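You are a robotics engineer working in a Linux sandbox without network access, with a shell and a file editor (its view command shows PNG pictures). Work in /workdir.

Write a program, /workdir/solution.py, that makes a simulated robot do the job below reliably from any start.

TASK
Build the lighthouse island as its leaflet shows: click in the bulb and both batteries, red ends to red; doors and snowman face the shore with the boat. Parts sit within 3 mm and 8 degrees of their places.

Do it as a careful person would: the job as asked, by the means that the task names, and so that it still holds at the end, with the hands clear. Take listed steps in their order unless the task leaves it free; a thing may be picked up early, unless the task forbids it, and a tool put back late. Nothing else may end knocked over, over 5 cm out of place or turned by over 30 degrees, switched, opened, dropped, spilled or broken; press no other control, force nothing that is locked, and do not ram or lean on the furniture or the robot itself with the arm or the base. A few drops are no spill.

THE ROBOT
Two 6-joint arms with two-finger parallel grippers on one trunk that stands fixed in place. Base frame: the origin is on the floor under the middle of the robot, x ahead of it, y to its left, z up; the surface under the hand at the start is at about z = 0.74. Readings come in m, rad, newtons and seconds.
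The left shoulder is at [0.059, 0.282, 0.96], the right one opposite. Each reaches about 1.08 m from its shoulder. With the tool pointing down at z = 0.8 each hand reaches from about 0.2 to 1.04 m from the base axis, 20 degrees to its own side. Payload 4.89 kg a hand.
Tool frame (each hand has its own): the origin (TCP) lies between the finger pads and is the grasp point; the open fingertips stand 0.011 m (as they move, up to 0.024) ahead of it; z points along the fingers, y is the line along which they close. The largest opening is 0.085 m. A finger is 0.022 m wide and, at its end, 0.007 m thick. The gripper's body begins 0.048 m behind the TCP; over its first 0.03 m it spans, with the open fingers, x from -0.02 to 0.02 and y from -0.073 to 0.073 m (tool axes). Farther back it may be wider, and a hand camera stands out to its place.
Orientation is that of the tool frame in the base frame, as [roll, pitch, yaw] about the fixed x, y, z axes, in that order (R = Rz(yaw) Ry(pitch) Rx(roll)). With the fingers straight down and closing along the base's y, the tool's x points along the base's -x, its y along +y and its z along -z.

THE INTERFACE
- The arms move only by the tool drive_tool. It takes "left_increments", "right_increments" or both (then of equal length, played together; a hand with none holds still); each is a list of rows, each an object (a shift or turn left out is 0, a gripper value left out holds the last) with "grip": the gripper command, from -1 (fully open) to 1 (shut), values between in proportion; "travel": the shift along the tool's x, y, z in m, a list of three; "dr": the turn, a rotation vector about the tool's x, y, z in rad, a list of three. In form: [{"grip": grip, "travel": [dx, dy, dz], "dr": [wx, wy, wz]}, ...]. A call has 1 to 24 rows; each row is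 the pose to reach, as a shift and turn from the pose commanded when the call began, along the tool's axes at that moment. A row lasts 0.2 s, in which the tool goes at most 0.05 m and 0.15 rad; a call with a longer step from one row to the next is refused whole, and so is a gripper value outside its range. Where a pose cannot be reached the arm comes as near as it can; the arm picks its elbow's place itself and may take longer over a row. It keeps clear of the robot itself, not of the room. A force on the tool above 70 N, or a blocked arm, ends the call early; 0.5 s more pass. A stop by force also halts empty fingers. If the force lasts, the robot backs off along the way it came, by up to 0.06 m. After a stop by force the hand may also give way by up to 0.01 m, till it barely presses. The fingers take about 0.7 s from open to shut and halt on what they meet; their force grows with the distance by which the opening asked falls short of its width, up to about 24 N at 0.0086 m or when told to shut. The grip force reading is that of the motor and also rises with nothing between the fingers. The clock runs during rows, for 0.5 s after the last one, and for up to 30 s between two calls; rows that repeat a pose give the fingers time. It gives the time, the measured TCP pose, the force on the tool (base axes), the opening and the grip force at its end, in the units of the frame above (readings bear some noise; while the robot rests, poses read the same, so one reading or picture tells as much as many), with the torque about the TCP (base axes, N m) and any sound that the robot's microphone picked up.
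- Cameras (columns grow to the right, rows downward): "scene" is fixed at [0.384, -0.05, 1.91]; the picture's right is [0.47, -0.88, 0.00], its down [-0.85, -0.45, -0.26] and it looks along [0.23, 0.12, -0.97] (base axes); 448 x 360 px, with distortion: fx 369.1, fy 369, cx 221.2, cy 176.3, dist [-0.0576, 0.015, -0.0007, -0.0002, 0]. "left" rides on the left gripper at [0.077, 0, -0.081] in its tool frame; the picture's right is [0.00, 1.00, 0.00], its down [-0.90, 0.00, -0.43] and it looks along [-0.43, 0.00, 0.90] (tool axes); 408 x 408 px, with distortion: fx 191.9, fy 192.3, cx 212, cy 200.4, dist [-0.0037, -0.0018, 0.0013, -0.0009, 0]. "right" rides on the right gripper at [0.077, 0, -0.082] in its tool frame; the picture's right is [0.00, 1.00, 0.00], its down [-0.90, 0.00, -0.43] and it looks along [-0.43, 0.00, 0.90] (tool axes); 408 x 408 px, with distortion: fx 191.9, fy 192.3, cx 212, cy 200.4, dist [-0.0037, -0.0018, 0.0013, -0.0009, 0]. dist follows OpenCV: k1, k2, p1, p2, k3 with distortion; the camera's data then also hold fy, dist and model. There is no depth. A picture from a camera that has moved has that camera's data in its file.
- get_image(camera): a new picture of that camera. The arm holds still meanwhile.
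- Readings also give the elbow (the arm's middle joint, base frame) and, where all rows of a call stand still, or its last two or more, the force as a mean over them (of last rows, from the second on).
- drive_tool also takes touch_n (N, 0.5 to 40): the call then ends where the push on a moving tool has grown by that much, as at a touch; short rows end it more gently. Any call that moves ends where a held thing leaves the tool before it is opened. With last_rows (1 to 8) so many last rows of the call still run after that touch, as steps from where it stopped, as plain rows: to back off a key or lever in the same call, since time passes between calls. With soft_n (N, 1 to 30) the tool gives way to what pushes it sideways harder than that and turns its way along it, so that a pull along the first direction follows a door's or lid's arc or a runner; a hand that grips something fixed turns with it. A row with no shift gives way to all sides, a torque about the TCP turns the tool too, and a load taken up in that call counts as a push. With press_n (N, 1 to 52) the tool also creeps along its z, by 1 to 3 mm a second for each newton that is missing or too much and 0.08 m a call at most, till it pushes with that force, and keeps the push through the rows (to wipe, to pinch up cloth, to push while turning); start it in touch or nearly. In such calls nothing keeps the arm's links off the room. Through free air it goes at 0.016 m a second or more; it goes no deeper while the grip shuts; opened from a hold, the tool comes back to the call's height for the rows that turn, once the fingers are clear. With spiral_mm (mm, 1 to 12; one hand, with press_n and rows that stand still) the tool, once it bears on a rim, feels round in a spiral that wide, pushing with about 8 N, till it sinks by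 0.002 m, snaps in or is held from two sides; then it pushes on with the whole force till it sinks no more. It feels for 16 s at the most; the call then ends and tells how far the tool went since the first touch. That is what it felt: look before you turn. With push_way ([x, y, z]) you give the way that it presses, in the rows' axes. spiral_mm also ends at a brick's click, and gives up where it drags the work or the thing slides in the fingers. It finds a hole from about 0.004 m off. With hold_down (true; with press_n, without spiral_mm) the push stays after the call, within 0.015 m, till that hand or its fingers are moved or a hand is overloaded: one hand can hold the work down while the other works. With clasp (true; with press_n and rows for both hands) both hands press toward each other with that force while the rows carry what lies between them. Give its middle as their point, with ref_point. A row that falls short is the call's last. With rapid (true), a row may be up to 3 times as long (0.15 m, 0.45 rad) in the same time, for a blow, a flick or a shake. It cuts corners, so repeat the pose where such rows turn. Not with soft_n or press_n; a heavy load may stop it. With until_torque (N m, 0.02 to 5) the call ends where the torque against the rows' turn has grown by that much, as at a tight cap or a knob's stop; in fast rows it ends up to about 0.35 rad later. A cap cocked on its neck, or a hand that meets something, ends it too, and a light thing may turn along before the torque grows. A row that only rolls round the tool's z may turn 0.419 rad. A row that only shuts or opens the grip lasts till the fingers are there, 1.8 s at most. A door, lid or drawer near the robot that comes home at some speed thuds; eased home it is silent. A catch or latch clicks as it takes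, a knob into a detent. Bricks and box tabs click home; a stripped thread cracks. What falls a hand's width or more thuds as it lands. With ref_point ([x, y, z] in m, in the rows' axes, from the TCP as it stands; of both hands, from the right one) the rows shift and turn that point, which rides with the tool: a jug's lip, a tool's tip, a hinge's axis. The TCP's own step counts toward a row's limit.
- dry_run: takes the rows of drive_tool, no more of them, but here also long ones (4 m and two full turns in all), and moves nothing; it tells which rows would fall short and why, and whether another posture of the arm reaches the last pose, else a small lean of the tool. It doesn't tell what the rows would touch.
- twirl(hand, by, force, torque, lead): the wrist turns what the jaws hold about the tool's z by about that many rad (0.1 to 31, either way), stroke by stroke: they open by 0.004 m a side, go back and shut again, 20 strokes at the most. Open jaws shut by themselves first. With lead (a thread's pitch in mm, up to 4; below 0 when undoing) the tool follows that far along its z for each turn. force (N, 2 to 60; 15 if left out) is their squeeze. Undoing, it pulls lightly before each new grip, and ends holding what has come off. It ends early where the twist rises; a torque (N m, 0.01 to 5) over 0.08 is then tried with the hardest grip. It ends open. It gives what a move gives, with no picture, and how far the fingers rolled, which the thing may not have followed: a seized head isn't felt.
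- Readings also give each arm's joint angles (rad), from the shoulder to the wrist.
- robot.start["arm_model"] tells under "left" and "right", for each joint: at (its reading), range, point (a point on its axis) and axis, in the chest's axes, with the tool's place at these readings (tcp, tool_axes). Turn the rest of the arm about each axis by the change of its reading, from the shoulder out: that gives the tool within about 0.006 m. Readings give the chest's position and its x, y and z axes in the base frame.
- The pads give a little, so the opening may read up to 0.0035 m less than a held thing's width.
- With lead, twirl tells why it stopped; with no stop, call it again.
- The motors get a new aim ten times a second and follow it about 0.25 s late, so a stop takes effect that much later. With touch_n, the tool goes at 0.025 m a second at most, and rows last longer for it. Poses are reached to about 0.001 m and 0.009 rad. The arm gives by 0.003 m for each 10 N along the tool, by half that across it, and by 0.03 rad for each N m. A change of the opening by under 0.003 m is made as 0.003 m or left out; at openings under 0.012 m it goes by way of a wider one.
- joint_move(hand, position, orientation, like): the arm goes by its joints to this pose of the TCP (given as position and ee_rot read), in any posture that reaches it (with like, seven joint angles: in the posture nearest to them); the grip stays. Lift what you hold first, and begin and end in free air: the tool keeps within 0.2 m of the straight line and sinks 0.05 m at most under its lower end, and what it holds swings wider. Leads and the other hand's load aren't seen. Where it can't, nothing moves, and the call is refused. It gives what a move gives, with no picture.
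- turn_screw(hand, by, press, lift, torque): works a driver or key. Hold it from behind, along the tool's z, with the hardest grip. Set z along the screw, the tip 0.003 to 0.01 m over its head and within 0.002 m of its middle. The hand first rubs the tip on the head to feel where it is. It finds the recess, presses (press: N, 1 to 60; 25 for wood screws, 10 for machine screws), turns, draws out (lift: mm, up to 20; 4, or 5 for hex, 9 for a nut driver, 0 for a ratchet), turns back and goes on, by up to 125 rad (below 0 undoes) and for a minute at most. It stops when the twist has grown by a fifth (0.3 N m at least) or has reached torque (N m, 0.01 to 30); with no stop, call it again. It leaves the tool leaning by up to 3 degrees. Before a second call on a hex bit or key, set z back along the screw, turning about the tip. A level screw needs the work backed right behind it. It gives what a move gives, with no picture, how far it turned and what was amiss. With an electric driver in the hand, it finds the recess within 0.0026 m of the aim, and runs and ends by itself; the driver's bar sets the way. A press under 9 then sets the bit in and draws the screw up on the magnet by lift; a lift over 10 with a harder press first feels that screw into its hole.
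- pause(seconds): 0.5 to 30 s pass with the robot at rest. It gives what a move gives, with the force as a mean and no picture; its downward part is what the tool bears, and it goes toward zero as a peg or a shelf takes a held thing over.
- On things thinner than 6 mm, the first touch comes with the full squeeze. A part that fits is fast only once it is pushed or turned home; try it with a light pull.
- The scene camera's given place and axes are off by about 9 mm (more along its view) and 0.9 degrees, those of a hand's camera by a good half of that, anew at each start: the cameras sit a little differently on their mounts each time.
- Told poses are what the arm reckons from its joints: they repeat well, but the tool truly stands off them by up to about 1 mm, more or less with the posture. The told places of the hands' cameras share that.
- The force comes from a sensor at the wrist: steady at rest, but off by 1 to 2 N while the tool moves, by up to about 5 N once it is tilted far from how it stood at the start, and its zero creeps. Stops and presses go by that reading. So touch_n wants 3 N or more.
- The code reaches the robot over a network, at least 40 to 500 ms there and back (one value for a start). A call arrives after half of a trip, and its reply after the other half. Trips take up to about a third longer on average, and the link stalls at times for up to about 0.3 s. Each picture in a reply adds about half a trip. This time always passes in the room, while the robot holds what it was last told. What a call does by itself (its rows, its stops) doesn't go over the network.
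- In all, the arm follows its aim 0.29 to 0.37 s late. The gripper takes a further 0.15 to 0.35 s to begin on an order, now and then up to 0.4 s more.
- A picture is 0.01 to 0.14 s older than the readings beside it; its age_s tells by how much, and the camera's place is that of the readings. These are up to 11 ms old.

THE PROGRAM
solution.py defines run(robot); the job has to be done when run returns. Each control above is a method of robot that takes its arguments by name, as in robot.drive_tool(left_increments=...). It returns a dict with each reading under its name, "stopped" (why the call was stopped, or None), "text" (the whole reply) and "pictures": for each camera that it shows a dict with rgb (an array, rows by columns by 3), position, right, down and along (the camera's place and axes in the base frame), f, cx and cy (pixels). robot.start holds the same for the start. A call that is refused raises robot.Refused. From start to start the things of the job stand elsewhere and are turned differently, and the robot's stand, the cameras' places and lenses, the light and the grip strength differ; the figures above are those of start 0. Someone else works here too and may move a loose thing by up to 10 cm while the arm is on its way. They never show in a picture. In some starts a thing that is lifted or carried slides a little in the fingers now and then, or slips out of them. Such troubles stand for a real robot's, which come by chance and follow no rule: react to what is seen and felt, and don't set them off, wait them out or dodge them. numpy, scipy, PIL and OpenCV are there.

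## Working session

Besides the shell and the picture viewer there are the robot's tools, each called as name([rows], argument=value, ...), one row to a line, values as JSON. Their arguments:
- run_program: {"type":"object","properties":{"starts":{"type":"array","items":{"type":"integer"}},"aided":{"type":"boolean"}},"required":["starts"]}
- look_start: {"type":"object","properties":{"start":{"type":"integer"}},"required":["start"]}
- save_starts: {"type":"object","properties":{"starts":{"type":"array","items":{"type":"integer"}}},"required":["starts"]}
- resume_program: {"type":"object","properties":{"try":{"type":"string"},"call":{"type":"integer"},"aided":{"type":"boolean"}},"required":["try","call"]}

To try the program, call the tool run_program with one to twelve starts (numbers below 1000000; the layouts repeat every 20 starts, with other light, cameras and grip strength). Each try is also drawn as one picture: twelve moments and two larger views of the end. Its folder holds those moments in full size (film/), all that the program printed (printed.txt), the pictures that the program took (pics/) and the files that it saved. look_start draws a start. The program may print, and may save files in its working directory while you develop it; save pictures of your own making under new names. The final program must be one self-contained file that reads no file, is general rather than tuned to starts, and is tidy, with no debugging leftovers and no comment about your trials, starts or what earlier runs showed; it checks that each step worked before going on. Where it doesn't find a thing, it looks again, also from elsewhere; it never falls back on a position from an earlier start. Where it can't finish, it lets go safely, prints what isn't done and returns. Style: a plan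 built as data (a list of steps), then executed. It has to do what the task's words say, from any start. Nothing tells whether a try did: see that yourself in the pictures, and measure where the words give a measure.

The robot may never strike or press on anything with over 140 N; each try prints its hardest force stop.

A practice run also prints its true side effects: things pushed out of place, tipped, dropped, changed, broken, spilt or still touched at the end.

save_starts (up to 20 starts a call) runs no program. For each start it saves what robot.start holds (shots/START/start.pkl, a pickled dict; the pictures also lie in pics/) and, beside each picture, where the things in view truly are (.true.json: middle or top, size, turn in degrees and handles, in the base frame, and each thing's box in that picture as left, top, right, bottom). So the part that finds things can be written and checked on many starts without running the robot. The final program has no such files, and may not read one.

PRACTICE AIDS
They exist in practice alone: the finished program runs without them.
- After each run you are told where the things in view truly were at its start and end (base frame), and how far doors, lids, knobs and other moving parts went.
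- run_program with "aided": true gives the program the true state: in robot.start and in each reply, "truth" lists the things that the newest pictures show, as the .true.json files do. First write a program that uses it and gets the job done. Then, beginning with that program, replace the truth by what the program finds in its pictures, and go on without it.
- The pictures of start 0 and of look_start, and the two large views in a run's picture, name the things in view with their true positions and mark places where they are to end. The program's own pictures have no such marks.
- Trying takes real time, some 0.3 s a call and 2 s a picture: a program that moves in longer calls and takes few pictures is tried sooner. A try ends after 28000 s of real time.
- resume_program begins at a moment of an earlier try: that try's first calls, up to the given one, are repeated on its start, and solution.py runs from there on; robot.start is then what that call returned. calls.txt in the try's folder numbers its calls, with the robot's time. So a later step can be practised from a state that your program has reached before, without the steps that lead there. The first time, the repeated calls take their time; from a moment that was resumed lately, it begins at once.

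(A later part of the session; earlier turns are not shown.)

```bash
        places.sort(key=lambda place: np.linalg.norm(place - near) + (place[1] * self.active.side < -0.1))
        for heading in (0, 90, -90):
            self.sweep(places, fallen=True, till=kind, heading=heading)
        if self.bench.best(kind) is None:
            raise Missing(f"no {kind.name} is to be seen")
        return self.bench.best(kind)

    def refind(self, view, thing):
        """The thing as a close picture shows it; trouble if it is no longer there."""
        kind, rest, covers = thing.kind, thing.rest, self.bench.bodies(thing)
        spots = [thing.spot]
        if not len(kind.mesh.hoops):
            spots.append(settle([view], kind, rest, thing.spot, 0.012, 15 * DEG * bool(rest.turns))[1])
        again = max((sharpen(view, kind, rest, spot, covers, (6, 4, 3, 2, 1.5, 1.5)) for spot in spots),
                    key=lambda t: t.score)
        trace("refind", kind.name, again.score, (again.spot - thing.spot)[:2, 3] / MM, wrap(yaw_of(again.spot) - yaw_of(thing.spot)) / DEG)  # dev
        self.bench.forget(thing)
        if again.score < 0.28:
            raise Trouble(f"the {kind.name} is not where it was", thing.spot[:3, 3])
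        self.bench.loose.insert(0, replace(again, faced=thing.faced))
        return self.bench.loose[0]

    def face(self, thing):
        """The thing with its door or face found, if that shows from a side that a camera can get to."""
        turns = np.arange(360) * DEG
        unseen = np.arange(360) % (360 // (thing.kind.symmetry or 360)) == 0
        sides = list(np.arange(0, 360, 15) * DEG)
        while sides:
            gains = [unseen[abs(wrap(turns - side)) < 36 * DEG].sum() for side in sides]
            if not max(gains):
                break
            headings = yaw_of(thing.spot) + np.array(sides) + 90 * DEG
            k = np.argmax(np.where(gains, 0.02 * np.array(gains) - abs(wrap(headings - yaw_of(self.active.tool))) / 4, -9))
            side = sides.pop(k)
            view = self.look_at(thing.spot[:3, 3] + 0.02 * UP, 0.14, leans=(30, 20, 40, 12),
                                yaws=headings[k] + np.array([0, -10, 10]) * DEG)
            if view:
                thing = self.refind(view, thing)
                turn, ruled_out = find_front(view, thing.kind, thing.pose, self.bench.bodies(thing))
                unseen &= ~ruled_out
                if turn is not None:
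                    thing.spot, thing.faced = thing.spot @ frame(yaw=turn), True
                    if thing.kind.symmetry or abs(wrap(turn - side)) < 25 * DEG:
                        break
                    sides, unseen = [0.0, 0.25, -0.25], turns == 0
        return thing

    def find_built(self, step, views, covers=()):
        """The pose of a built part in the pictures, and how well it shows."""
        mesh, due = step.kind.mesh, self.bench.island @ self.bench.built[step]
        covers = [*covers, *self.bench.buildings(step)]
        ranges = np.array((0.004, 0.004, 0.002 * (len(views) > 1), 0, 0, 0.05 * bool(step.kind.symmetry)))
        poses = [refine(mesh, pose, views, ranges / 2, covers)
                 for pose in (due, *locate(views[0], mesh, due, due, ranges, covers))]
        scores = [np.mean([support(view, mesh, pose, covers) for view in views]) for pose in poses]
        return poses[np.argmax(scores)], max(scores)

    def find_seat(self, step, views, covers):
        """Where the part goes: on its place, but within the play of the part under it."""
        bench = self.bench
        if step.on is None:
            self.follow_island(views, covers)
            return bench.island @ step.seat
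        seat, under = bench.island @ step.seat, STEPS[step.on]
        pose, score = self.find_built(under, views, covers)
        trace("under", (inverse(bench.island) @ pose - under.seat)[:3, 3] / MM, score)  # dev
        if score < 0.3:
            self.recover_island()
            raise Trouble(f"the {under.name} is not where it was", seat[:3, 3])
        off = (seat - pose)[:3, 3] * (1, 1, 0)
        place = pose[:3, 3] + unit(off) * min(np.linalg.norm(off), 0.6 * MM * (not step.proud))
        return frame(place + (step.at[2] - under.at[2]) * MM * UP, yaw=yaw_of(pose if under.kind.symmetry else seat))


# ---------------------------------------------------------------- handling

class Builder(Lookout):
    def pick(self, route, thing):
        hand, grip, kind = self.use(route.hand), route.grip, thing.kind
        opening = min(grip.width * MM + route.slack, OPEN)
        grasp = thing.spot @ route.grasp
        height = apply(thing.pose, kind.mesh.points)[:, 2].max() - apply(grasp, (0, 0, tip_length(opening)))[2]
        hand.travel(shifted(grasp, (height + 0.022) * UP), self.bench.relief(), opening)
        thing = self.refind(hand.look(), thing)
        grasp = thing.spot @ route.grasp
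        hand.drive(hand.line(shifted(grasp, (height + 0.012) * UP), grasp), touch_n=7)
        if gap(hand.tool, grasp) > (0.002 if hand.stopped else 0.004):
            raise Trouble(f"the fingers met something beside the {kind.name}", grasp[:3, 3])
        hand.set_opening(0)
        trace("gripped", kind.name, hand.opening / MM, (hand.tool - grasp)[:3, 3] / MM, hand.force)  # dev
        self.bench.forget(thing)
        if abs(hand.opening - grip.width * MM) > 0.004:
            hand.set_opening(max(opening, hand.opening + 4 * MM))
            hand.arrive(hand.line(shifted(grasp, (height + 0.03) * UP)))
            raise Trouble(f"the fingers missed the {kind.name}", grasp[:3, 3])
        view = hand.look()
        along = frame(thing.spot[:3, 3], yaw=yaw_of(view.tool))
        pose = shifted(thing.pose, along[:3, 1] * ((view.tool - along)[:3, 3] @ along[:3, 1]))
        before = pose  # dev
        pose = refine(kind.mesh, pose, [view], (0.002, 0.0005, 0, 0, 0, 0.02 * bool(thing.rest.turns)), pivot=along)
        trace("held", untwist(inverse(along) @ pose @ inverse(before) @ along)[[0, 1, 5]] / (MM, MM, DEG), support(view, kind.mesh, pose))  # dev
        hand.load = Load(thing, hand.opening, inverse(view.tool) @ pose, view.traced(kind.mesh, pose))

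    def follow_load(self, hand, view):
        """Follows a load that has slid in the fingers; tells whether it has not turned in them."""
        load = hand.load
        mesh, due = load.thing.kind.mesh, view.tool @ load.pose
        steady = max(view.agreement(load.outline), support(view, mesh, due))
        trace("load", steady)  # dev
        if steady > 0.55:
            return True
        pivot = frame(apply(view.tool, (0, 0, 0.012)), yaw=yaw_of(view.tool))
        sunk = locate(view, mesh, due, pivot, (0.0005, 0, 0.012, 0, 0, 0))
        turned = [pose for pose in locate(view, mesh, due, pivot, (0.006, 0, 0.012, 0, 0.5, 0))
                  if np.linalg.norm(untwist(inverse(due) @ pose)[3:]) > 5 * DEG]
        gains = [support(view, mesh, pose) - steady - doubt
                 for poses, doubt in ((sunk, 0.18), (turned, 0.36)) for pose in poses]
        best = int(np.argmax(gains))
        trace("  gain", gains[best], untwist(inverse(pivot) @ (sunk + turned)[best] @ inverse(due) @ pivot)[[0, 2, 4]] / (MM, MM, DEG), "SLID" * int(gains[best] > 0))  # dev
        if gains[best] > 0:
            pose = (sunk + turned)[best]
            load.pose, load.outline = inverse(view.tool) @ pose, view.traced(mesh, pose)
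        return gains[best] <= 0 or best < len(sunk)

    def carry(self, hand, goal):
        """Brings the load to where the camera sees both it and its goal. A level hand looks from both sides of it."""
        relief, tool = self.bench.relief(), goal @ inverse(hand.load.pose)
        if is_level(tool):
            choices = [[shifted(tool, side * aside * tool[:3, 1] + up * UP)
                        for aside, up in ((0.07, 0.035), (0.075, 0.06), (0.085, 0.09))] for side in (1, -1)]
            choices.sort(key=lambda stands: gap(stands[0], hand.tool))
        else:
            choices = [[shifted(tool, goal[:3, 3] - apply(tool, LENS[:3, 3] + distance * unit((slant, 0, 1))))
                        for distance in (0.14, 0.165, 0.19, 0.23, 0.28) for slant in (-0.22, -0.4, 0)]]
        views = []
        for stands in choices:
            costs = hand.costs(np.array(stands), relief, hand.cloud()) + 0.7 * np.arange(len(stands))
            if np.isfinite(costs.min()):
                hand.travel(stands[costs.argmin()], relief)
                views.insert(0, hand.look())
        if not views:
            raise Trouble(f"the place for the {hand.load.thing.kind.name} cannot be seen")
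        return views

    def put_down(self, hand, rest=None, first=()):
        """Sets the load down on bare table, at the given spots if it can; by default the way it lay."""
        load, relief = hand.load, self.bench.relief()
        kind, rest = load.thing.kind, rest or load.thing.rest

        def tool_for(spot):
            tool = spot @ rest.pose @ inverse(load.pose)
            return shifted(tool, max(0, TABLE + MM - apply(tool, hand.cloud())[:, 2].min()) * UP)

        def spots():
            yield from first
            for spot in self.bench.free_spots(hand.tool[:3, 3])[:8]:
                turned = [spot @ frame(yaw=yaw * DEG) for yaw in range(0, 360, 30)]
                tools = np.array([tool_for(each) for each in turned])
                costs = hand.costs(tools, relief, hand.cloud()) + 0.3 * hand.turning(tools)
                if np.isfinite(costs.min()):
                    yield turned[costs.argmin()]

        for spot in spots():
            view = self.carry(hand, spot @ rest.pose)[0]
            self.follow_load(hand, view)
            if is_bare(view, spot, [(kind.mesh, view.tool @ load.pose)]):
                hand.approach(shifted(tool_for(spot), 0.025 * UP), relief)
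                hand.lower(shifted(tool_for(spot), -0.005 * UP), 4)
                trace("put down", kind.name, spot[:2, 3], (hand.tool - tool_for(spot))[2, 3] / MM)  # dev
                hand.let_go(SLACK)
                self.bench.add([Thing(kind, rest, spot, 1.0)])
                return
        raise Trouble(f"there is no room to put the {kind.name} down")

    def restage(self, thing, suits):
        """Moves the thing to a free spot, in its usual rest and turned so that it suits; tells whether it could."""
        relief, rest = self.bench.relief(thing), thing.kind.rests[0]
        for spot in self.bench.free_spots(thing.spot[:3, 3])[:8]:
            turns = [turn for turn in np.arange(0, 360, 30) * DEG
                     if suits(replace(thing, rest=rest, spot=spot @ frame(yaw=turn)))]
            found = list(routes(self.hands, thing, thing.rest.grips, spot @ rest.pose, turns, relief)) if turns else []
            if found:
                route = min(found, key=lambda r: r.cost)
                trace("restage", thing.kind.name, route.hand.name, route.cost, spot[:2, 3])  # dev
                self.pick(route, thing)
                self.put_down(route.hand, rest, [spot @ frame(yaw=route.turn)])
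                return True
        return False

    def set_in(self, step, route):
        hand, load, bench = route.hand, route.hand.load, self.bench
        relief, turn = bench.relief(), frame(yaw=route.turn)
        views = self.carry(hand, bench.island @ step.seat @ turn)
        steady = self.follow_load(hand, views[0])
        seat = self.find_seat(step, views, [(step.kind.mesh, view.tool @ load.pose) for view in views]) @ turn
        for k, nudge in enumerate(NUDGES):
            if not steady:
                raise Trouble(f"the {step.name} has turned in the fingers")
            goal = shifted(seat, frame(yaw=yaw_of(hand.tool))[:3, :2] @ nudge) @ inverse(load.pose)
            if k:
                hand.arrive(hand.line(shifted(hand.aim, 0.008 * UP), shifted(goal, ((hand.aim - goal)[2, 3] + 0.008) * UP)))
            else:
                hand.approach(shifted(goal, 0.022 * UP), relief)
            hand.lower(shifted(goal, (step.proud - 2.5 * MM) * UP))
            stop = hand.stopped  # dev
            view = hand.look()
            steady = is_level(goal) or self.follow_load(hand, view)
            height = (view.tool @ load.pose - seat)[2, 3]
            trace("set", step.name, k, height / MM, (view.tool - goal)[:2, 3] / MM, hand.force, bool(stop), hand.clicks, lean_of(goal) / DEG)  # dev
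            if steady and height < step.proud + 3.2 * MM:
                hand.let_go(RELEASE + MM)
                bench.built[step] = inverse(bench.island) @ seat
                return
        raise Trouble(f"the {step.name} does not go in")

    def press(self, step, clicks):
        """Presses the part with shut fingers till the hand has heard more clicks than these."""
        hand, relief = self.active, self.bench.relief()
        seat = self.bench.island @ self.bench.built[step]
        tips = np.array([*seat[:2, 3], apply(seat, step.kind.mesh.points)[:, 2].max() + tip_length(0)])
        tools = np.array([tool_pose(tips, yaw_of(seat) + yaw * DEG) for yaw in (0, 90, 180, 270)])
        tool = tools[(hand.costs(frame(0.008 * UP) @ tools, relief, hand.cloud(0)) + 0.3 * hand.turning(tools)).argmin()]
        hand.travel(shifted(tool, 0.04 * UP), relief)
        hand.look()  # dev
        hand.set_opening(0)
        hand.arrive(hand.line(shifted(tool, 0.012 * UP)))
        hand.lower(shifted(tool, -0.002 * UP), 4)
        trace("touch", (hand.tool - tool)[:3, 3] / MM, hand.force, hand.clicks)  # dev
        for force in (12, 20, 28):
            hand.drive([hand.aim] * 5, press_n=force)
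            trace("press", (hand.tool - tool)[:3, 3] / MM, hand.force, hand.clicks)  # dev
            height = (hand.tool - tool)[2, 3]
            if hand.clicks > clicks or height < -4 * MM:
                break
        hand.aim = hand.tool
        hand.arrive(hand.line(shifted(tool, 0.035 * UP)))
        if hand.clicks == clicks and not -4 * MM < height < step.proud / 2:
            self.bench.loosen(step, shifted(seat, max(height, 0) * UP))
            raise Trouble(f"the {step.name} does not click in")

    def fit(self, step):
        """One go at a step: it sets the part in, or else moves things so that the next go can."""
        thing, bench = self.find(step.kind), self.bench
        if step.kind.front and not thing.faced and thing.rest is step.kind.upright:
            thing = self.face(thing)
        relief, seat = bench.relief(thing), shifted(bench.island @ step.seat, step.proud * UP)
        unfaced = step.kind.front and not thing.faced

        def ways(lying):
            return [] if unfaced else list(routes(self.hands, lying, lying.rest.finals, seat, step.turns, relief))

        found = ways(thing)
        if found:
            route = min(found, key=lambda r: r.cost + 0.5 * (r.hand is not self.active))
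            trace("route", route.hand.name, route.cost, yaw_of(thing.spot @ route.grasp) / DEG, lean_of(route.grasp) / DEG, route.turn / DEG, route.slack / MM)  # dev
            clicks = route.hand.clicks
            self.pick(route, thing)
            self.set_in(step, route)
            if step.proud:
                self.press(step, clicks)
        elif not self.restage(thing, lambda lying: unfaced or ways(lying)):
            near = sorted((other for other in bench.loose if other is not thing), key=lambda t: gap(t.spot, thing.spot))
            if not any(gap(other.spot, thing.spot) < 0.1 and self.restage(other, bool) for other in near[:3]):
                bench.forget(thing)
                raise Trouble(f"the {step.kind.name} cannot be got at", thing.spot[:3, 3])

    def check(self, step):
        """Looks at a built part, from more sides if in doubt. One that is seen out of place counts as loose again."""
        bench, kind, wrong = self.bench, step.kind, []
        for aside in (0, 70, -70):
            due = bench.island @ bench.built[step]
            heading = yaw_of(due) + (90 + aside / 4) * DEG if kind.front else yaw_of(self.active.tool) + aside * DEG
            view = self.look_at(apply(due, kind.mesh.middle), 0.16, leans=(20, 30, 10, 0),
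                                yaws=heading + np.array([0, 15, -15, 30, -30]) * DEG)
            if view is None:
                continue
            if step.on is None:
                self.follow_island([view])
            pose, score = self.find_built(step, [view])
            if kind.front and score > 0.4:
                turn = find_front(view, kind, pose, bench.buildings(step))[0]
                pose, score = (pose, 0) if turn is None else (pose @ frame(yaw=turn), score)
            miss = untwist(inverse(bench.island @ bench.built[step]) @ pose)
            trace("check", step.name, miss[[0, 1, 5]] / (MM, MM, DEG), score)  # dev
            if score > 0.4 and np.linalg.norm(miss[:2]) < 2.4 * MM and abs(miss[5]) < 4.5 * DEG:
                bench.built[step] = inverse(bench.island) @ pose
                return
            wrong += [pose] * int(score > 0.4)
            if len(wrong) > 1 and not step.proud:
                bench.loosen(step, pose)
                raise Trouble(f"the {step.name} is out of place")
        trace("CHECK FAILED")  # dev
        self.sweep([bench.island[:3, 3]], fallen=True, also=kind)
        strays = [thing for thing in bench.loose if thing.kind is kind and thing.score > bench.SURE]
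        if len(strays) > sum(other.kind is kind for other in PLAN if other not in bench.built):
            del bench.built[step]
            raise Trouble(f"the {step.name} has not stayed in its place")

    def build(self, step):
        """Goes on with a step till it is done and checked; tells whether it is."""
        places = []
        for _ in range(10):
            try:
                if self.active.load:
                    self.put_down(self.active)
                while places:
                    self.sweep([places.pop()], fallen=True)
                if step not in self.bench.built:
                    self.fit(step)
                if step in self.bench.built:
                    self.check(step)
                    return True
            except Trouble as trouble:
                print(f"{step.name}: {trouble}")
                trace("TROUBLE", trouble)  # dev
                places += [trouble.place] * (trouble.place is not None)
                if isinstance(trouble, Missing):
                    break
        return False

    def leave(self):
        """Puts down what is still held and takes both hands away from the work."""
        for hand in sorted(self.hands, key=lambda h: h is not self.active):
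            try:
                if hand.load:
                    self.put_down(hand)
                self.park(hand)
            except Trouble as trouble:
                print(trouble)


def run(robot):
    builder, left = Builder(robot), list(PLAN)
    robot.builder = builder  # dev
    try:
        builder.survey()
        trace("loose", [(t.kind.name, round(float(t.score), 2)) for t in builder.bench.loose])  # dev
        while left and builder.build(left[0]):
            left.pop(0)
    except Trouble as trouble:
        print(trouble)
    builder.leave()
    print("Not done: " + ", ".join(step.name for step in left) if left else "The lighthouse island is built.")
P
python - <<'P'
from ed import *
sub('src/g_job.py',
('def sweep(self, places, hands=None, fallen=False, till=None, heading=0):','def sweep(self, places, hands=None, fallen=False, till=None, also=None, heading=0):'),
('''        kinds = list(dict.fromkeys(step.kind for step in PLAN if step not in self.bench.built))
''','''        kinds = list(dict.fromkeys(step.kind for step in PLAN if step not in self.bench.built or step.kind is also))
'''),
('kinds + [till] * bool(till and till not in kinds), fallen','kinds, fallen'))
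sub('src/e_arm.py',
('''@dataclass
class Load:''','''class Missing(Trouble):
    """Something is not to be found, though it has been looked for everywhere."""


@dataclass
class Load:'''),
('''def postures(''','''def is_level(tool):
    """Whether the fingers point more sideways than down."""
    return abs(lean_of(tool)) > 45 * DEG


def postures('''))
sub('src/f_bench.py',
('''class Bench:''','''TABLE_RIM = [(0.3, 0.15), (0.3, -0.15), (0.5, 0.6), (0.8, 0.6), (0.5, -0.6), (0.8, -0.6)]


class Bench:'''),
('''    def add(self, things):''','''    def loosen(self, step, pose):
        """A built part that has to be set in anew."""
        del self.built[step]
        rest = step.kind.upright
        self.loose.insert(0, Thing(step.kind, rest, pose @ inverse(rest.pose), 1.0, True))

    def add(self, things):'''))
sub('src/d_find.py',('''searched round the given places: score and pose."""
    rest = ISLAND''','''searched round the given places."""
    rest = ISLAND'''),('return settle(views, ISLAND, rest, spot, 0.02, 6 * DEG)\n','return settle(views, ISLAND, rest, spot, 0.02, 6 * DEG)[1]\n'))
P
cat > dev_main.py <<'P'
import sys; sys.path.insert(0,'/workdir')
import full
from devlog import *
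def run(robot):
    robot=Logged(robot); states={}
    full.print=lambda *a: (full.trace('PRINT',*a), print(*a) if str(a[0]).startswith(('Not done','The light')) else None)
    build=full.Builder.build
    def logged(b,step):
        states.setdefault(step.name,(len(robot.log)-1,dump(b))); full.trace('==',step.name,len(robot.log)-1)
        return build(b,step)
    full.Builder.build=logged
    try:
        full.run(robot); states['end']=(len(robot.log)-1,dump(robot.builder))
    except Exception as e:
        print(repr(e)); full.trace(traceback.format_exc())
    finally: robot.save(states=states); full.Builder.build=build
P
cp dev_main.py solution.py; ./build.sh; sed -i 's/R\[.K.+n\]=k; R\[.M.+n\]=k.mesh/R["K"+n]=k; R["M"+n]=k.mesh/' devlog.py; python t21.py
```

```text
0 45 3.6s bulb l 4.7 y30 l-85 | snowman r 1.5 y120 l10 | boat r 3.1 y45 l-0
1 0 4.1s bulb r 3.6 y-15 l-85 | snowman l 2.6 y-150 l-30 | boat r 2.7 y-0 l-0
2 -86 4.0s bulb r 4.9 y-41 l-85 | snowman l 1.1 y19 l10 | boat l 3.0 y-86 l-0
3 -90 3.6s bulb l 6.2 y60 l-85 | snowman r 1.7 y15 l10 | boat r 4.2 y90 l-0
4 16 3.3s bulb r 3.1 y-29 l-85 | snowman l 2.4 y-14 l-20 | boat r 3.0 y16 l-0
5 -19 3.6s bulb r 4.6 y71 l-85 | snowman l 2.6 y-49 l-20 | boat r 3.1 y161 l-0
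6 -5 3.3s bulb l 7.2 y40 l-85 | snowman l 2.0 y100 l10 | boat r 3.9 y-5 l-0
7 16 3.8s bulb l 3.6 y-89 l-85 | snowman r 1.2 y91 l10 | boat l 3.1 y16 l-0
8 -90 3.6s bulb l 5.4 y30 l-85 | snowman r 2.0 y15 l10 | boat r 3.2 y-90 l-0
9 -88 3.5s bulb l 5.3 y62 l-85 | snowman r 1.0 y-13 l10 | boat r 3.9 y92 l-0
10 -94 3.3s bulb l 5.3 y56 l-85 | snowman l 1.9 y-19 l10 | boat l 4.4 y86 l-0
11 9 3.5s bulb r 4.1 y-21 l-85 | snowman l 1.4 y84 l10 | boat r 3.7 y9 l-0
12 -82 3.5s bulb l 4.6 y53 l-85 | snowman l 2.2 y-7 l10 | boat r 3.7 y-82 l-0
13 -92 3.6s bulb l 6.4 y58 l-85 | snowman r 1.3 y-17 l10 | boat r 2.8 y88 l-0
14 -8 3.3s bulb r 3.6 y82 l-85 | snowman l 1.9 y82 l10 | NO:boat
15 -4 3.5s bulb l 3.1 y26 l-85 | snowman r 1.8 y86 l10 | boat r 2.6 y-4 l-0
16 -16 3.3s bulb r 3.4 y-16 l-85 | snowman l 1.3 y59 l10 | boat r 3.2 y164 l-0
17 -90 3.3s bulb l 5.5 y60 l-85 | snowman l 2.0 y15 l10 | boat r 3.5 y-90 l-0
18 -93 3.5s NO:bulb | snowman r 1.4 y-3 l10 | boat r 3.0 y-93 l-0
19 22 3.6s bulb r 3.6 y-23 l-85 | snowman r 1.5 y127 l10 | boat l 3.7 y-158 l-0
```

run_program(starts=[13,14,15,16,17,18,19,7,8,9,10,12])

```text
start 13: the program ran to its end; ended at 615 s after 375 calls; force stops 0; side effects: none; picture: runs/017_start13/film.png
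truly, at the start (base frame, m): island base middle [0.683, 0.009, 0.761], turned -92.0 degrees; widest tower ring middle [0.602, 0.316, 0.756], turned -96.0 degrees; wide tower ring middle [0.703, 0.215, 0.756], turned -132.0 degrees; medium tower ring middle [0.873, 0.389, 0.756], turned 124.0 degrees; narrow tower ring middle [0.468, 0.16, 0.756], turned -132.0 degrees; narrowest tower ring middle [0.88, 0.205, 0.756], turned 52.0 degrees; lighthouse gallery middle [0.523, 0.404, 0.75], turned 123.0 degrees; lantern pane middle [0.493, 0.251, 0.758], turned -47.0 degrees; lantern dome middle [0.871, 0.283, 0.757], turned 26.0 degrees; keeper cottage middle [0.527, -0.051, 0.759], turned -9.0 degrees; cottage roof middle [0.76, -0.275, 0.762], turned 18.0 degrees; palm trunk middle [0.514, -0.155, 0.776], turned -153.0 degrees; palm crown middle [0.659, -0.336, 0.754], turned 77.0 degrees; palm trunk middle [0.91, -0.405, 0.776], turned -129.0 degrees; palm crown middle [0.431, -0.281, 0.754], turned 74.0 degrees; little rowboat middle [0.602, -0.225, 0.753], turned -95.0 degrees
truly, at the end (base frame, m): island base middle [0.683, 0.009, 0.761], turned -92.0 degrees; widest tower ring middle [0.705, 0.093, 0.78], turned -93.0 degrees; wide tower ring middle [0.705, 0.093, 0.806], turned -134.0 degrees; medium tower ring middle [0.704, 0.093, 0.832], turned 107.0 degrees; narrow tower ring middle [0.705, 0.093, 0.858], turned -133.0 degrees; narrowest tower ring middle [0.705, 0.093, 0.884], turned 35.0 degrees; lighthouse gallery middle [0.705, 0.093, 0.904], turned 91.0 degrees; lantern pane middle [0.705, 0.093, 0.924], turned -48.0 degrees; lantern dome middle [0.704, 0.093, 0.952], turned 9.0 degrees; keeper cottage middle [0.71, -0.014, 0.783], turned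 -92.0 degrees; cottage roof middle [0.71, -0.014, 0.817], turned 88.0 degrees; palm trunk middle [0.716, -0.099, 0.8], turned -139.0 degrees; palm crown middle [0.642, -0.089, 0.842], turned 114.0 degrees; palm trunk middle [0.642, -0.09, 0.801], turned -104.0 degrees; palm crown middle [0.715, -0.097, 0.842], turned 114.0 degrees; little rowboat middle [0.638, 0.01, 0.777], turned -91.0 degrees
The lighthouse island is built.

start 14: the program ran to its end; ended at 783 s after 407 calls; force stops 0; side effects: none; picture: runs/017_start14/film.png
truly, at the start (base frame, m): island base middle [0.655, -0.121, 0.761], turned -8.0 degrees; widest tower ring middle [0.714, 0.122, 0.756], turned -126.0 degrees; wide tower ring middle [0.608, 0.026, 0.756], turned -154.0 degrees; medium tower ring middle [0.683, 0.269, 0.756], turned -140.0 degrees; narrow tower ring middle [0.588, 0.185, 0.756], turned 22.0 degrees; narrowest tower ring middle [0.948, 0.169, 0.756], turned 70.0 degrees; lighthouse gallery middle [0.805, 0.163, 0.75], turned 3.0 degrees; lantern pane middle [0.873, 0.132, 0.758], turned 93.0 degrees; lantern dome middle [0.868, 0.303, 0.757], turned 108.0 degrees; keeper cottage middle [0.513, -0.322, 0.759], turned 125.0 degrees; cottage roof middle [0.792, -0.315, 0.762], turned -93.0 degrees; palm trunk middle [0.674, -0.346, 0.776], turned 21.0 degrees; palm crown middle [0.878, -0.285, 0.754], turned 10.0 degrees; palm trunk middle [0.922, -0.392, 0.776], turned -21.0 degrees; palm crown middle [0.918, -0.46, 0.754], turned -35.0 degrees; little rowboat middle [1.056, -0.378, 0.753], turned 42.0 degrees
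truly, at the end (base frame, m): island base middle [0.655, -0.121, 0.761], turned -8.0 degrees; widest tower ring middle [0.574, -0.09, 0.78], turned -6.0 degrees; wide tower ring middle [0.574, -0.09, 0.806], turned -163.0 degrees; medium tower ring middle [0.574, -0.091, 0.832], turned -179.0 degrees; narrow tower ring middle [0.574, -0.09, 0.858], turned -2.0 degrees; narrowest tower ring middle [0.573, -0.091, 0.884], turned 46.0 degrees; lighthouse gallery middle [0.573, -0.091, 0.904], turned -36.0 degrees; lantern pane middle [0.573, -0.09, 0.924], turned 69.0 degrees; lantern dome middle [0.573, -0.091, 0.952], turned 69.0 degrees; keeper cottage middle [0.68, -0.096, 0.783], turned -8.0 degrees; cottage roof middle [0.681, -0.097, 0.817], turned -8.0 degrees; palm trunk middle [0.765, -0.1, 0.8], turned 42.0 degrees; palm crown middle [0.766, -0.099, 0.842], turned 43.0 degrees; palm trunk middle [0.748, -0.172, 0.801], turned 0.0 degrees; palm crown middle [0.75, -0.172, 0.843], turned -8.0 degrees; little rowboat middle [1.056, -0.378, 0.753], turned 42.0 degrees
Not done: boat

start 15: the program ran to its end; ended at 666 s after 348 calls; force stops 0; side effects: none; picture: runs/017_start15/film.png
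truly, at the start (base frame, m): island base middle [0.603, -0.027, 0.761], turned -4.0 degrees; widest tower ring middle [0.441, 0.28, 0.756], turned -6.0 degrees; wide tower ring middle [0.735, 0.192, 0.756], turned -109.0 degrees; medium tower ring middle [0.644, 0.288, 0.756], turned 44.0 degrees; narrow tower ring middle [0.726, 0.33, 0.756], turned -120.0 degrees; narrowest tower ring middle [0.832, 0.38, 0.756], turned 172.0 degrees; lighthouse gallery middle [0.585, 0.196, 0.75], turned -26.0 degrees; lantern pane middle [0.82, 0.208, 0.758], turned 92.0 degrees; lantern dome middle [0.696, 0.11, 0.757], turned -2.0 degrees; keeper cottage middle [0.583, -0.325, 0.759], turned -178.0 degrees; cottage roof middle [0.796, -0.238, 0.762], turned 4.0 degrees; palm trunk middle [0.545, -0.149, 0.776], turned 163.0 degrees; palm crown middle [0.77, -0.423, 0.754], turned -95.0 degrees; palm trunk middle [0.788, -0.112, 0.776], turned 162.0 degrees; palm crown middle [0.7, -0.193, 0.754], turned 103.0 degrees; little rowboat middle [0.718, -0.331, 0.753], turned -9.0 degrees
truly, at the end (base frame, m): island base middle [0.603, -0.027, 0.761], turned -4.0 degrees; widest tower ring middle [0.52, -0.003, 0.78], turned -3.0 degrees; wide tower ring middle [0.52, -0.004, 0.806], turned -128.0 degrees; medium tower ring middle [0.519, -0.004, 0.832], turned 11.0 degrees; narrow tower ring middle [0.519, -0.003, 0.858], turned -153.0 degrees; narrowest tower ring middle [0.52, -0.004, 0.884], turned 124.0 degrees; lighthouse gallery middle [0.519, -0.004, 0.904], turned -45.0 degrees; lantern pane middle [0.519, -0.004, 0.924], turned 73.0 degrees; lantern dome middle [0.519, -0.003, 0.952], turned -21.0 degrees; keeper cottage middle [0.626, -0.001, 0.783], turned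 -4.0 degrees; cottage roof middle [0.627, -0.001, 0.817], turned -4.0 degrees; palm trunk middle [0.7, -0.071, 0.801], turned 159.0 degrees; palm crown middle [0.701, -0.072, 0.843], turned -55.0 degrees; palm trunk middle [0.711, 0.003, 0.8], turned 174.0 degrees; palm crown middle [0.711, 0.004, 0.842], turned 99.0 degrees; little rowboat middle [0.601, -0.073, 0.777], turned -5.0 degrees
The lighthouse island is built.

start 16: the program ran to its end; ended at 1166 s after 642 calls; force stops 0; side effects: dw base was pushed out of place; picture: runs/017_start16/film.png
truly, at the start (base frame, m): island base middle [0.608, -0.03, 0.761], turned -16.0 degrees; widest tower ring middle [0.592, 0.192, 0.756], turned -165.0 degrees; wide tower ring middle [0.763, 0.211, 0.756], turned 66.0 degrees; medium tower ring middle [0.811, 0.302, 0.756], turned -150.0 degrees; narrow tower ring middle [0.5, 0.189, 0.756], turned -120.0 degrees; narrowest tower ring middle [0.621, 0.388, 0.756], turned 34.0 degrees; lighthouse gallery middle [0.997, 0.27, 0.75], turned -148.0 degrees; lantern pane middle [0.536, 0.119, 0.758], turned -3.0 degrees; lantern dome middle [0.69, 0.205, 0.757], turned 82.0 degrees; keeper cottage middle [0.61, -0.215, 0.759], turned 121.0 degrees; cottage roof middle [0.829, -0.337, 0.762], turned -71.0 degrees; palm trunk middle [0.646, -0.317, 0.776], turned -176.0 degrees; palm crown middle [0.719, -0.316, 0.754], turned -93.0 degrees; palm trunk middle [0.465, -0.335, 0.776], turned -159.0 degrees; palm crown middle [0.578, -0.347, 0.754], turned 163.0 degrees; little rowboat middle [0.729, -0.22, 0.753], turned -100.0 degrees
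truly, at the end (base frame, m): island base middle [0.608, -0.03, 0.761], turned -16.0 degrees; widest tower ring middle [0.531, 0.011, 0.78], turned -13.0 degrees; wide tower ring middle [0.532, 0.011, 0.806], turned 35.0 degrees; medium tower ring middle [0.532, 0.01, 0.832], turned 179.0 degrees; narrow tower ring middle [0.532, 0.01, 0.858], turned -136.0 degrees; lighthouse gallery middle [0.531, 0.01, 0.904], turned -165.0 degrees; lantern dome middle [0.532, 0.009, 0.952], turned 65.0 degrees; keeper cottage middle [0.637, -0.009, 0.783], turned -16.0 degrees; cottage roof middle [0.637, -0.009, 0.817], turned -16.0 degrees; palm trunk middle [0.72, -0.024, 0.8], turned -146.0 degrees; palm crown middle [0.695, -0.094, 0.843], turned -67.0 degrees; palm trunk middle [0.694, -0.093, 0.801], turned -130.0 degrees; palm crown middle [0.719, -0.024, 0.842], turned -170.0 degrees; little rowboat middle [0.729, -0.22, 0.753], turned -100.0 degrees; sand snowman middle [0.518, -0.052, 0.79], turned -23.0 degrees; longish driftwood stick middle [0.61, -0.636, 0.748], turned -86.0 degrees
Not done: snowman, boat

start 17: the program ran to its end; ended at 728 s after 363 calls; force stops 0; side effects: none; picture: runs/017_start17/film.png
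truly, at the start (base frame, m): island base middle [0.675, 0.01, 0.761], turned -90.0 degrees; widest tower ring middle [0.591, 0.264, 0.756], turned -144.0 degrees; wide tower ring middle [0.704, 0.197, 0.756], turned -83.0 degrees; medium tower ring middle [0.625, 0.374, 0.756], turned -57.0 degrees; narrow tower ring middle [0.549, 0.05, 0.756], turned 21.0 degrees; narrowest tower ring middle [0.931, 0.289, 0.756], turned 167.0 degrees; lighthouse gallery middle [0.749, 0.336, 0.75], turned 166.0 degrees; lantern pane middle [0.407, 0.403, 0.758], turned -68.0 degrees; lantern dome middle [0.829, 0.301, 0.757], turned 162.0 degrees; keeper cottage middle [0.659, -0.225, 0.759], turned -44.0 degrees; cottage roof middle [0.819, -0.193, 0.762], turned 115.0 degrees; palm trunk middle [0.535, -0.202, 0.776], turned 83.0 degrees; palm crown middle [0.802, -0.369, 0.754], turned -160.0 degrees; palm trunk middle [0.87, -0.438, 0.776], turned -42.0 degrees; palm crown middle [0.675, -0.432, 0.754], turned 38.0 degrees; little rowboat middle [0.821, -0.072, 0.753], turned 55.0 degrees
truly, at the end (base frame, m): island base middle [0.675, 0.01, 0.761], turned -90.0 degrees; widest tower ring middle [0.694, 0.095, 0.78], turned -88.0 degrees; wide tower ring middle [0.693, 0.095, 0.806], turned -83.0 degrees; medium tower ring middle [0.694, 0.095, 0.832], turned -87.0 degrees; narrow tower ring middle [0.694, 0.095, 0.858], turned 21.0 degrees; narrowest tower ring middle [0.694, 0.096, 0.884], turned 152.0 degrees; lighthouse gallery middle [0.694, 0.096, 0.904], turned 136.0 degrees; lantern pane middle [0.693, 0.096, 0.924], turned -106.0 degrees; lantern dome middle [0.694, 0.095, 0.952], turned 147.0 degrees; keeper cottage middle [0.703, -0.012, 0.783], turned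 -90.0 degrees; cottage roof middle [0.702, -0.012, 0.817], turned 90.0 degrees; palm trunk middle [0.711, -0.096, 0.8], turned 98.0 degrees; palm crown middle [0.636, -0.091, 0.843], turned -141.0 degrees; palm trunk middle [0.637, -0.09, 0.801], turned 3.0 degrees; palm crown middle [0.711, -0.095, 0.842], turned 65.0 degrees; little rowboat middle [0.629, 0.009, 0.777], turned -90.0 degrees
The lighthouse island is built.

start 18: the program ran to its end; ended at 666 s after 393 calls; force stops 0; side effects: none; picture: runs/017_start18/film.png
truly, at the start (base frame, m): island base middle [0.682, 0.035, 0.761], turned -93.0 degrees; widest tower ring middle [0.815, 0.282, 0.756], turned 79.0 degrees; wide tower ring middle [0.664, 0.233, 0.756], turned 116.0 degrees; medium tower ring middle [0.726, 0.357, 0.756], turned -173.0 degrees; narrow tower ring middle [0.82, 0.182, 0.756], turned 61.0 degrees; narrowest tower ring middle [0.469, 0.219, 0.756], turned -2.0 degrees; lighthouse gallery middle [1.007, 0.308, 0.75], turned 146.0 degrees; lantern pane middle [0.529, 0.179, 0.758], turned 81.0 degrees; lantern dome middle [0.644, 0.32, 0.757], turned 96.0 degrees; keeper cottage middle [0.645, -0.193, 0.759], turned -89.0 degrees; cottage roof middle [0.441, 0.002, 0.762], turned -29.0 degrees; palm trunk middle [0.878, -0.23, 0.776], turned 151.0 degrees; palm crown middle [0.963, -0.292, 0.754], turned -100.0 degrees; palm trunk middle [0.668, -0.293, 0.776], turned -89.0 degrees; palm crown middle [0.835, -0.413, 0.754], turned -82.0 degrees; little rowboat middle [0.781, -0.21, 0.753], turned -50.0 degrees
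truly, at the end (base frame, m): island base middle [0.683, 0.035, 0.761], turned -93.0 degrees; widest tower ring middle [0.705, 0.119, 0.78], turned -94.0 degrees; wide tower ring middle [0.706, 0.119, 0.806], turned 114.0 degrees; medium tower ring middle [0.706, 0.12, 0.832], turned 169.0 degrees; narrow tower ring middle [0.706, 0.119, 0.858], turned 62.0 degrees; narrowest tower ring middle [0.705, 0.119, 0.884], turned -5.0 degrees; lighthouse gallery middle [0.705, 0.119, 0.904], turned 143.0 degrees; lantern pane middle [0.705, 0.118, 0.924], turned 78.0 degrees; lantern dome middle [0.705, 0.118, 0.952], turned 82.0 degrees; keeper cottage middle [0.709, 0.011, 0.783], turned -93.0 degrees; cottage roof middle [0.709, 0.012, 0.817], turned -93.0 degrees; palm trunk middle [0.713, -0.073, 0.8], turned 163.0 degrees; palm crown middle [0.64, -0.064, 0.842], turned -93.0 degrees; palm trunk middle [0.64, -0.063, 0.801], turned -62.0 degrees; palm crown middle [0.715, -0.074, 0.842], turned -41.0 degrees; little rowboat middle [0.637, 0.034, 0.777], turned -95.0 degrees
The lighthouse island is built.

start 19: the program ran to its end; ended at 629 s after 354 calls; force stops 0; side effects: none; picture: runs/017_start19/film.png
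truly, at the start (base frame, m): island base middle [0.536, 0.027, 0.761], turned 22.0 degrees; widest tower ring middle [0.622, 0.28, 0.756], turned -110.0 degrees; wide tower ring middle [0.744, 0.433, 0.756], turned 124.0 degrees; medium tower ring middle [0.437, 0.333, 0.756], turned -176.0 degrees; narrow tower ring middle [0.906, 0.398, 0.756], turned -87.0 degrees; narrowest tower ring middle [0.645, 0.2, 0.756], turned 51.0 degrees; lighthouse gallery middle [0.636, 0.382, 0.75], turned -138.0 degrees; lantern pane middle [0.506, 0.231, 0.758], turned 78.0 degrees; lantern dome middle [0.798, 0.213, 0.757], turned 34.0 degrees; keeper cottage middle [0.447, -0.254, 0.759], turned 100.0 degrees; cottage roof middle [0.761, -0.215, 0.762], turned -121.0 degrees; palm trunk middle [0.522, -0.174, 0.776], turned 65.0 degrees; palm crown middle [0.795, -0.364, 0.754], turned -76.0 degrees; palm trunk middle [0.601, -0.357, 0.776], turned 114.0 degrees; palm crown middle [0.521, -0.445, 0.754], turned -172.0 degrees; little rowboat middle [0.624, -0.129, 0.753], turned 176.0 degrees
truly, at the end (base frame, m): island base middle [0.536, 0.027, 0.761], turned 22.0 degrees; widest tower ring middle [0.45, 0.012, 0.78], turned 21.0 degrees; wide tower ring middle [0.45, 0.012, 0.806], turned 86.0 degrees; medium tower ring middle [0.451, 0.013, 0.832], turned 146.0 degrees; narrow tower ring middle [0.45, 0.013, 0.858], turned -125.0 degrees; lighthouse gallery middle [0.449, 0.014, 0.904], turned 168.0 degrees; lantern dome middle [0.449, 0.015, 0.952], turned 10.0 degrees; keeper cottage middle [0.547, 0.061, 0.783], turned 22.0 degrees; cottage roof middle [0.547, 0.061, 0.817], turned -158.0 degrees; palm trunk middle [0.621, 0.1, 0.8], turned 87.0 degrees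; palm crown middle [0.644, 0.028, 0.842], turned -29.0 degrees; palm trunk middle [0.643, 0.029, 0.8], turned 149.0 degrees; palm crown middle [0.62, 0.1, 0.842], turned -133.0 degrees; little rowboat middle [0.553, -0.016, 0.777], turned 22.0 degrees; sand snowman middle [0.479, -0.046, 0.79], turned 21.0 degrees; longish driftwood stick middle [0.61, -0.636, 0.748], turned -86.0 degrees
The lighthouse island is built.

start 7: the program ran to its end; ended at 680 s after 352 calls; force stops 0; side effects: none; picture: runs/017_start7/film.png
truly, at the start (base frame, m): island base middle [0.47, 0.004, 0.761], turned 16.0 degrees; widest tower ring middle [0.572, 0.173, 0.756], turned 68.0 degrees; wide tower ring middle [0.398, 0.188, 0.756], turned -155.0 degrees; medium tower ring middle [0.834, 0.239, 0.756], turned -120.0 degrees; narrow tower ring middle [0.425, 0.318, 0.756], turned 140.0 degrees; narrowest tower ring middle [0.715, 0.201, 0.756], turned 25.0 degrees; lighthouse gallery middle [0.74, 0.336, 0.75], turned -121.0 degrees; lantern pane middle [0.606, 0.343, 0.758], turned -27.0 degrees; lantern dome middle [0.667, 0.036, 0.757], turned -20.0 degrees; keeper cottage middle [0.829, -0.42, 0.759], turned -177.0 degrees; cottage roof middle [0.626, -0.278, 0.762], turned -156.0 degrees; palm trunk middle [0.443, -0.298, 0.776], turned -154.0 degrees; palm crown middle [0.718, -0.403, 0.754], turned 157.0 degrees; palm trunk middle [0.617, -0.395, 0.776], turned -125.0 degrees; palm crown middle [0.449, -0.456, 0.754], turned 22.0 degrees; little rowboat middle [0.699, 0.121, 0.753], turned 88.0 degrees
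truly, at the end (base frame, m): island base middle [0.47, 0.004, 0.761], turned 16.0 degrees; widest tower ring middle [0.383, -0.002, 0.78], turned 17.0 degrees; wide tower ring middle [0.383, -0.002, 0.806], turned -169.0 degrees; medium tower ring middle [0.383, -0.003, 0.832], turned -163.0 degrees; narrow tower ring middle [0.383, -0.003, 0.858], turned 96.0 degrees; narrowest tower ring middle [0.383, -0.003, 0.884], turned 11.0 degrees; lighthouse gallery middle [0.383, -0.002, 0.904], turned -165.0 degrees; lantern pane middle [0.383, -0.002, 0.924], turned -71.0 degrees; lantern dome middle [0.382, -0.003, 0.952], turned -34.0 degrees; keeper cottage middle [0.483, 0.036, 0.783], turned 16.0 degrees; cottage roof middle [0.483, 0.036, 0.817], turned -164.0 degrees; palm trunk middle [0.561, 0.067, 0.8], turned -123.0 degrees; palm crown middle [0.575, -0.005, 0.842], turned 170.0 degrees; palm crown middle [0.562, 0.068, 0.842], turned 67.0 degrees; little rowboat middle [0.483, -0.04, 0.777], turned 15.0 degrees; sand snowman middle [0.405, -0.063, 0.79], turned 15.0 degrees
The lighthouse island is built.

start 8: the program ran to its end; ended at 641 s after 354 calls; force stops 0; side effects: none; picture: runs/017_start8/film.png
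truly, at the start (base frame, m): island base middle [0.575, -0.04, 0.761], turned -90.0 degrees; widest tower ring middle [0.461, 0.192, 0.756], turned -83.0 degrees; wide tower ring middle [0.69, 0.152, 0.756], turned -116.0 degrees; medium tower ring middle [0.887, 0.252, 0.756], turned 6.0 degrees; narrow tower ring middle [0.537, 0.172, 0.756], turned -179.0 degrees; narrowest tower ring middle [0.812, 0.266, 0.756], turned 69.0 degrees; lighthouse gallery middle [0.631, 0.319, 0.75], turned -23.0 degrees; lantern pane middle [0.381, 0.233, 0.758], turned 43.0 degrees; lantern dome middle [0.331, -0.032, 0.757], turned -97.0 degrees; keeper cottage middle [0.377, -0.308, 0.759], turned -97.0 degrees; cottage roof middle [0.39, -0.516, 0.762], turned -19.0 degrees; palm trunk middle [0.451, -0.321, 0.776], turned -85.0 degrees; palm crown middle [0.822, -0.373, 0.754], turned 153.0 degrees; palm trunk middle [0.389, -0.189, 0.776], turned -126.0 degrees; palm crown middle [0.703, -0.364, 0.754], turned -151.0 degrees; little rowboat middle [0.43, -0.042, 0.753], turned 11.0 degrees
truly, at the end (base frame, m): island base middle [0.575, -0.04, 0.761], turned -90.0 degrees; widest tower ring middle [0.593, 0.045, 0.78], turned -88.0 degrees; wide tower ring middle [0.594, 0.044, 0.806], turned -131.0 degrees; medium tower ring middle [0.593, 0.044, 0.832], turned -24.0 degrees; narrow tower ring middle [0.594, 0.044, 0.858], turned -179.0 degrees; narrowest tower ring middle [0.594, 0.044, 0.884], turned 39.0 degrees; lighthouse gallery middle [0.594, 0.044, 0.904], turned -53.0 degrees; lantern pane middle [0.593, 0.044, 0.924], turned 25.0 degrees; lantern dome middle [0.593, 0.044, 0.952], turned -87.0 degrees; keeper cottage middle [0.603, -0.062, 0.783],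 turned -90.0 degrees; cottage roof middle [0.602, -0.062, 0.817], turned 90.0 degrees; palm trunk middle [0.537, -0.14, 0.801], turned -69.0 degrees; palm crown middle [0.536, -0.14, 0.842], turned 167.0 degrees; palm trunk middle [0.611, -0.146, 0.8], turned -110.0 degrees; palm crown middle [0.61, -0.147, 0.842], turned -142.0 degrees; little rowboat middle [0.529, -0.041, 0.777], turned -90.0 degrees
The lighthouse island is built.

start 9: the program ran to its end; ended at 851 s after 420 calls; force stops 0; side effects: none; picture: runs/017_start9/film.png
truly, at the start (base frame, m): island base middle [0.733, 0.021, 0.761], turned -88.0 degrees; widest tower ring middle [0.545, 0.327, 0.756], turned -123.0 degrees; wide tower ring middle [0.779, 0.325, 0.756], turned 166.0 degrees; medium tower ring middle [0.758, 0.423, 0.756], turned 10.0 degrees; narrow tower ring middle [0.572, 0.124, 0.756], turned -178.0 degrees; narrowest tower ring middle [0.438, 0.35, 0.756], turned -121.0 degrees; lighthouse gallery middle [0.843, 0.428, 0.75], turned 136.0 degrees; lantern pane middle [0.666, 0.369, 0.758], turned -44.0 degrees; lantern dome middle [0.555, 0.413, 0.757], turned -136.0 degrees; keeper cottage middle [0.479, -0.262, 0.759], turned 143.0 degrees; cottage roof middle [0.645, -0.402, 0.762], turned 126.0 degrees; palm trunk middle [0.888, -0.289, 0.776], turned -31.0 degrees; palm crown middle [0.846, -0.176, 0.754], turned 38.0 degrees; palm trunk middle [0.594, 0.021, 0.776], turned 81.0 degrees; palm crown middle [0.597, -0.127, 0.754], turned 135.0 degrees; little rowboat middle [0.937, -0.201, 0.753], turned 114.0 degrees
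truly, at the end (base frame, m): island base middle [0.734, 0.003, 0.761], turned -89.0 degrees; widest tower ring middle [0.751, 0.088, 0.78], turned -91.0 degrees; wide tower ring middle [0.752, 0.088, 0.806], turned 152.0 degrees; medium tower ring middle [0.752, 0.088, 0.832], turned -4.0 degrees; narrow tower ring middle [0.751, 0.088, 0.858], turned -177.0 degrees; narrowest tower ring middle [0.751, 0.089, 0.884], turned -150.0 degrees; lighthouse gallery middle [0.751, 0.089, 0.904], turned 122.0 degrees; lantern pane middle [0.751, 0.088, 0.924], turned -73.0 degrees; lantern dome middle [0.751, 0.088, 0.952], turned -165.0 degrees; keeper cottage middle [0.762, -0.019, 0.783], turned -89.0 degrees; cottage roof middle [0.762, -0.02, 0.817], turned 91.0 degrees; palm trunk middle [0.697, -0.098, 0.801], turned -15.0 degrees; palm crown middle [0.772, -0.101, 0.842], turned 65.0 degrees; palm trunk middle [0.771, -0.103, 0.8], turned 81.0 degrees; palm crown middle [0.697, -0.097, 0.843], turned 117.0 degrees; little rowboat middle [0.688, 0.003, 0.777], turned -90.0 degrees
The lighthouse island is built.

start 10: the program ran to its end; ended at 670 s after 350 calls; force stops 0; side effects: none; picture: runs/017_start10/film.png
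truly, at the start (base frame, m): island base middle [0.685, 0.053, 0.761], turned -94.0 degrees; widest tower ring middle [0.483, 0.066, 0.756], turned -45.0 degrees; wide tower ring middle [0.536, 0.281, 0.756], turned -53.0 degrees; medium tower ring middle [0.776, 0.355, 0.756], turned 110.0 degrees; narrow tower ring middle [0.54, 0.162, 0.756], turned 12.0 degrees; narrowest tower ring middle [0.952, 0.368, 0.756], turned -94.0 degrees; lighthouse gallery middle [0.801, 0.251, 0.75], turned 141.0 degrees; lantern pane middle [0.714, 0.253, 0.758], turned -121.0 degrees; lantern dome middle [0.891, 0.22, 0.757], turned 18.0 degrees; keeper cottage middle [0.527, -0.173, 0.759], turned 155.0 degrees; cottage roof middle [0.711, -0.191, 0.762], turned -58.0 degrees; palm trunk middle [0.812, -0.267, 0.776], turned 117.0 degrees; palm crown middle [0.598, -0.395, 0.754], turned 131.0 degrees; palm trunk middle [0.683, -0.319, 0.776], turned 1.0 degrees; palm crown middle [0.825, -0.327, 0.754], turned -82.0 degrees; little rowboat middle [0.565, 0.009, 0.753], turned 89.0 degrees
truly, at the end (base frame, m): island base middle [0.685, 0.053, 0.761], turned -94.0 degrees; widest tower ring middle [0.709, 0.136, 0.78], turned -92.0 degrees; wide tower ring middle [0.709, 0.136, 0.806], turned -57.0 degrees; medium tower ring middle [0.709, 0.136, 0.832], turned 91.0 degrees; narrow tower ring middle [0.709, 0.136, 0.858], turned 8.0 degrees; narrowest tower ring middle [0.709, 0.136, 0.884], turned -113.0 degrees; lighthouse gallery middle [0.709, 0.135, 0.904], turned 137.0 degrees; lantern dome middle [0.709, 0.136, 0.952], turned 14.0 degrees; keeper cottage middle [0.711, 0.029, 0.783], turned -94.0 degrees; cottage roof middle [0.711, 0.029, 0.817], turned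 -94.0 degrees; palm trunk middle [0.715, -0.055, 0.8], turned 128.0 degrees; palm crown middle [0.713, -0.055, 0.842], turned 163.0 degrees; palm trunk middle [0.641, -0.044, 0.801], turned 28.0 degrees; palm crown middle [0.642, -0.046, 0.843], turned -42.0 degrees; little rowboat middle [0.639, 0.055, 0.777], turned -94.0 degrees; sand snowman middle [0.645, 0.136, 0.79], turned -93.0 degrees
The lighthouse island is built.

start 12: the program ran to its end; ended at 629 s after 360 calls; force stops 0; side effects: none; picture: runs/017_start12/film.png
truly, at the start (base frame, m): island base middle [0.68, 0.023, 0.761], turned -82.0 degrees; widest tower ring middle [0.504, 0.079, 0.756], turned 132.0 degrees; wide tower ring middle [0.783, 0.327, 0.756], turned 33.0 degrees; medium tower ring middle [0.929, 0.388, 0.756], turned 101.0 degrees; narrow tower ring middle [0.626, 0.216, 0.756], turned -70.0 degrees; narrowest tower ring middle [0.901, 0.285, 0.756], turned -108.0 degrees; lighthouse gallery middle [0.519, 0.191, 0.75], turned 15.0 degrees; lantern pane middle [0.724, 0.219, 0.758], turned -162.0 degrees; lantern dome middle [0.84, 0.159, 0.757], turned -148.0 degrees; keeper cottage middle [0.46, -0.286, 0.759], turned 93.0 degrees; cottage roof middle [0.709, -0.21, 0.762], turned -128.0 degrees; palm trunk middle [0.499, -0.18, 0.776], turned 60.0 degrees; palm crown middle [0.632, -0.402, 0.754], turned 159.0 degrees; palm trunk middle [0.561, -0.309, 0.776], turned 32.0 degrees; palm crown middle [0.847, -0.334, 0.754], turned 108.0 degrees; little rowboat middle [0.792, -0.178, 0.753], turned 89.0 degrees
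truly, at the end (base frame, m): island base middle [0.68, 0.023, 0.761], turned -82.0 degrees; widest tower ring middle [0.686, 0.109, 0.78], turned -81.0 degrees; wide tower ring middle [0.687, 0.109, 0.806], turned 26.0 degrees; medium tower ring middle [0.687, 0.109, 0.832], turned 78.0 degrees; narrow tower ring middle [0.686, 0.109, 0.858], turned -77.0 degrees; narrowest tower ring middle [0.686, 0.11, 0.884], turned -130.0 degrees; lighthouse gallery middle [0.687, 0.11, 0.904], turned 8.0 degrees; keeper cottage middle [0.71, 0.005, 0.783], turned -82.0 degrees; cottage roof middle [0.71, 0.004, 0.817], turned -82.0 degrees; palm trunk middle [0.73, -0.077, 0.8], turned 83.0 degrees; palm crown middle [0.654, -0.081, 0.843], turned 175.0 degrees; palm trunk middle [0.655, -0.081, 0.801], turned 55.0 degrees; palm crown middle [0.729, -0.076, 0.842], turned 124.0 degrees; little rowboat middle [0.634, 0.016, 0.777], turned -83.0 degrees; sand snowman middle [0.624, 0.096, 0.79], turned -83.0 degrees; longish driftwood stick middle [0.61, -0.636, 0.748], turned -86.0 degrees
The lighthouse island is built.
```

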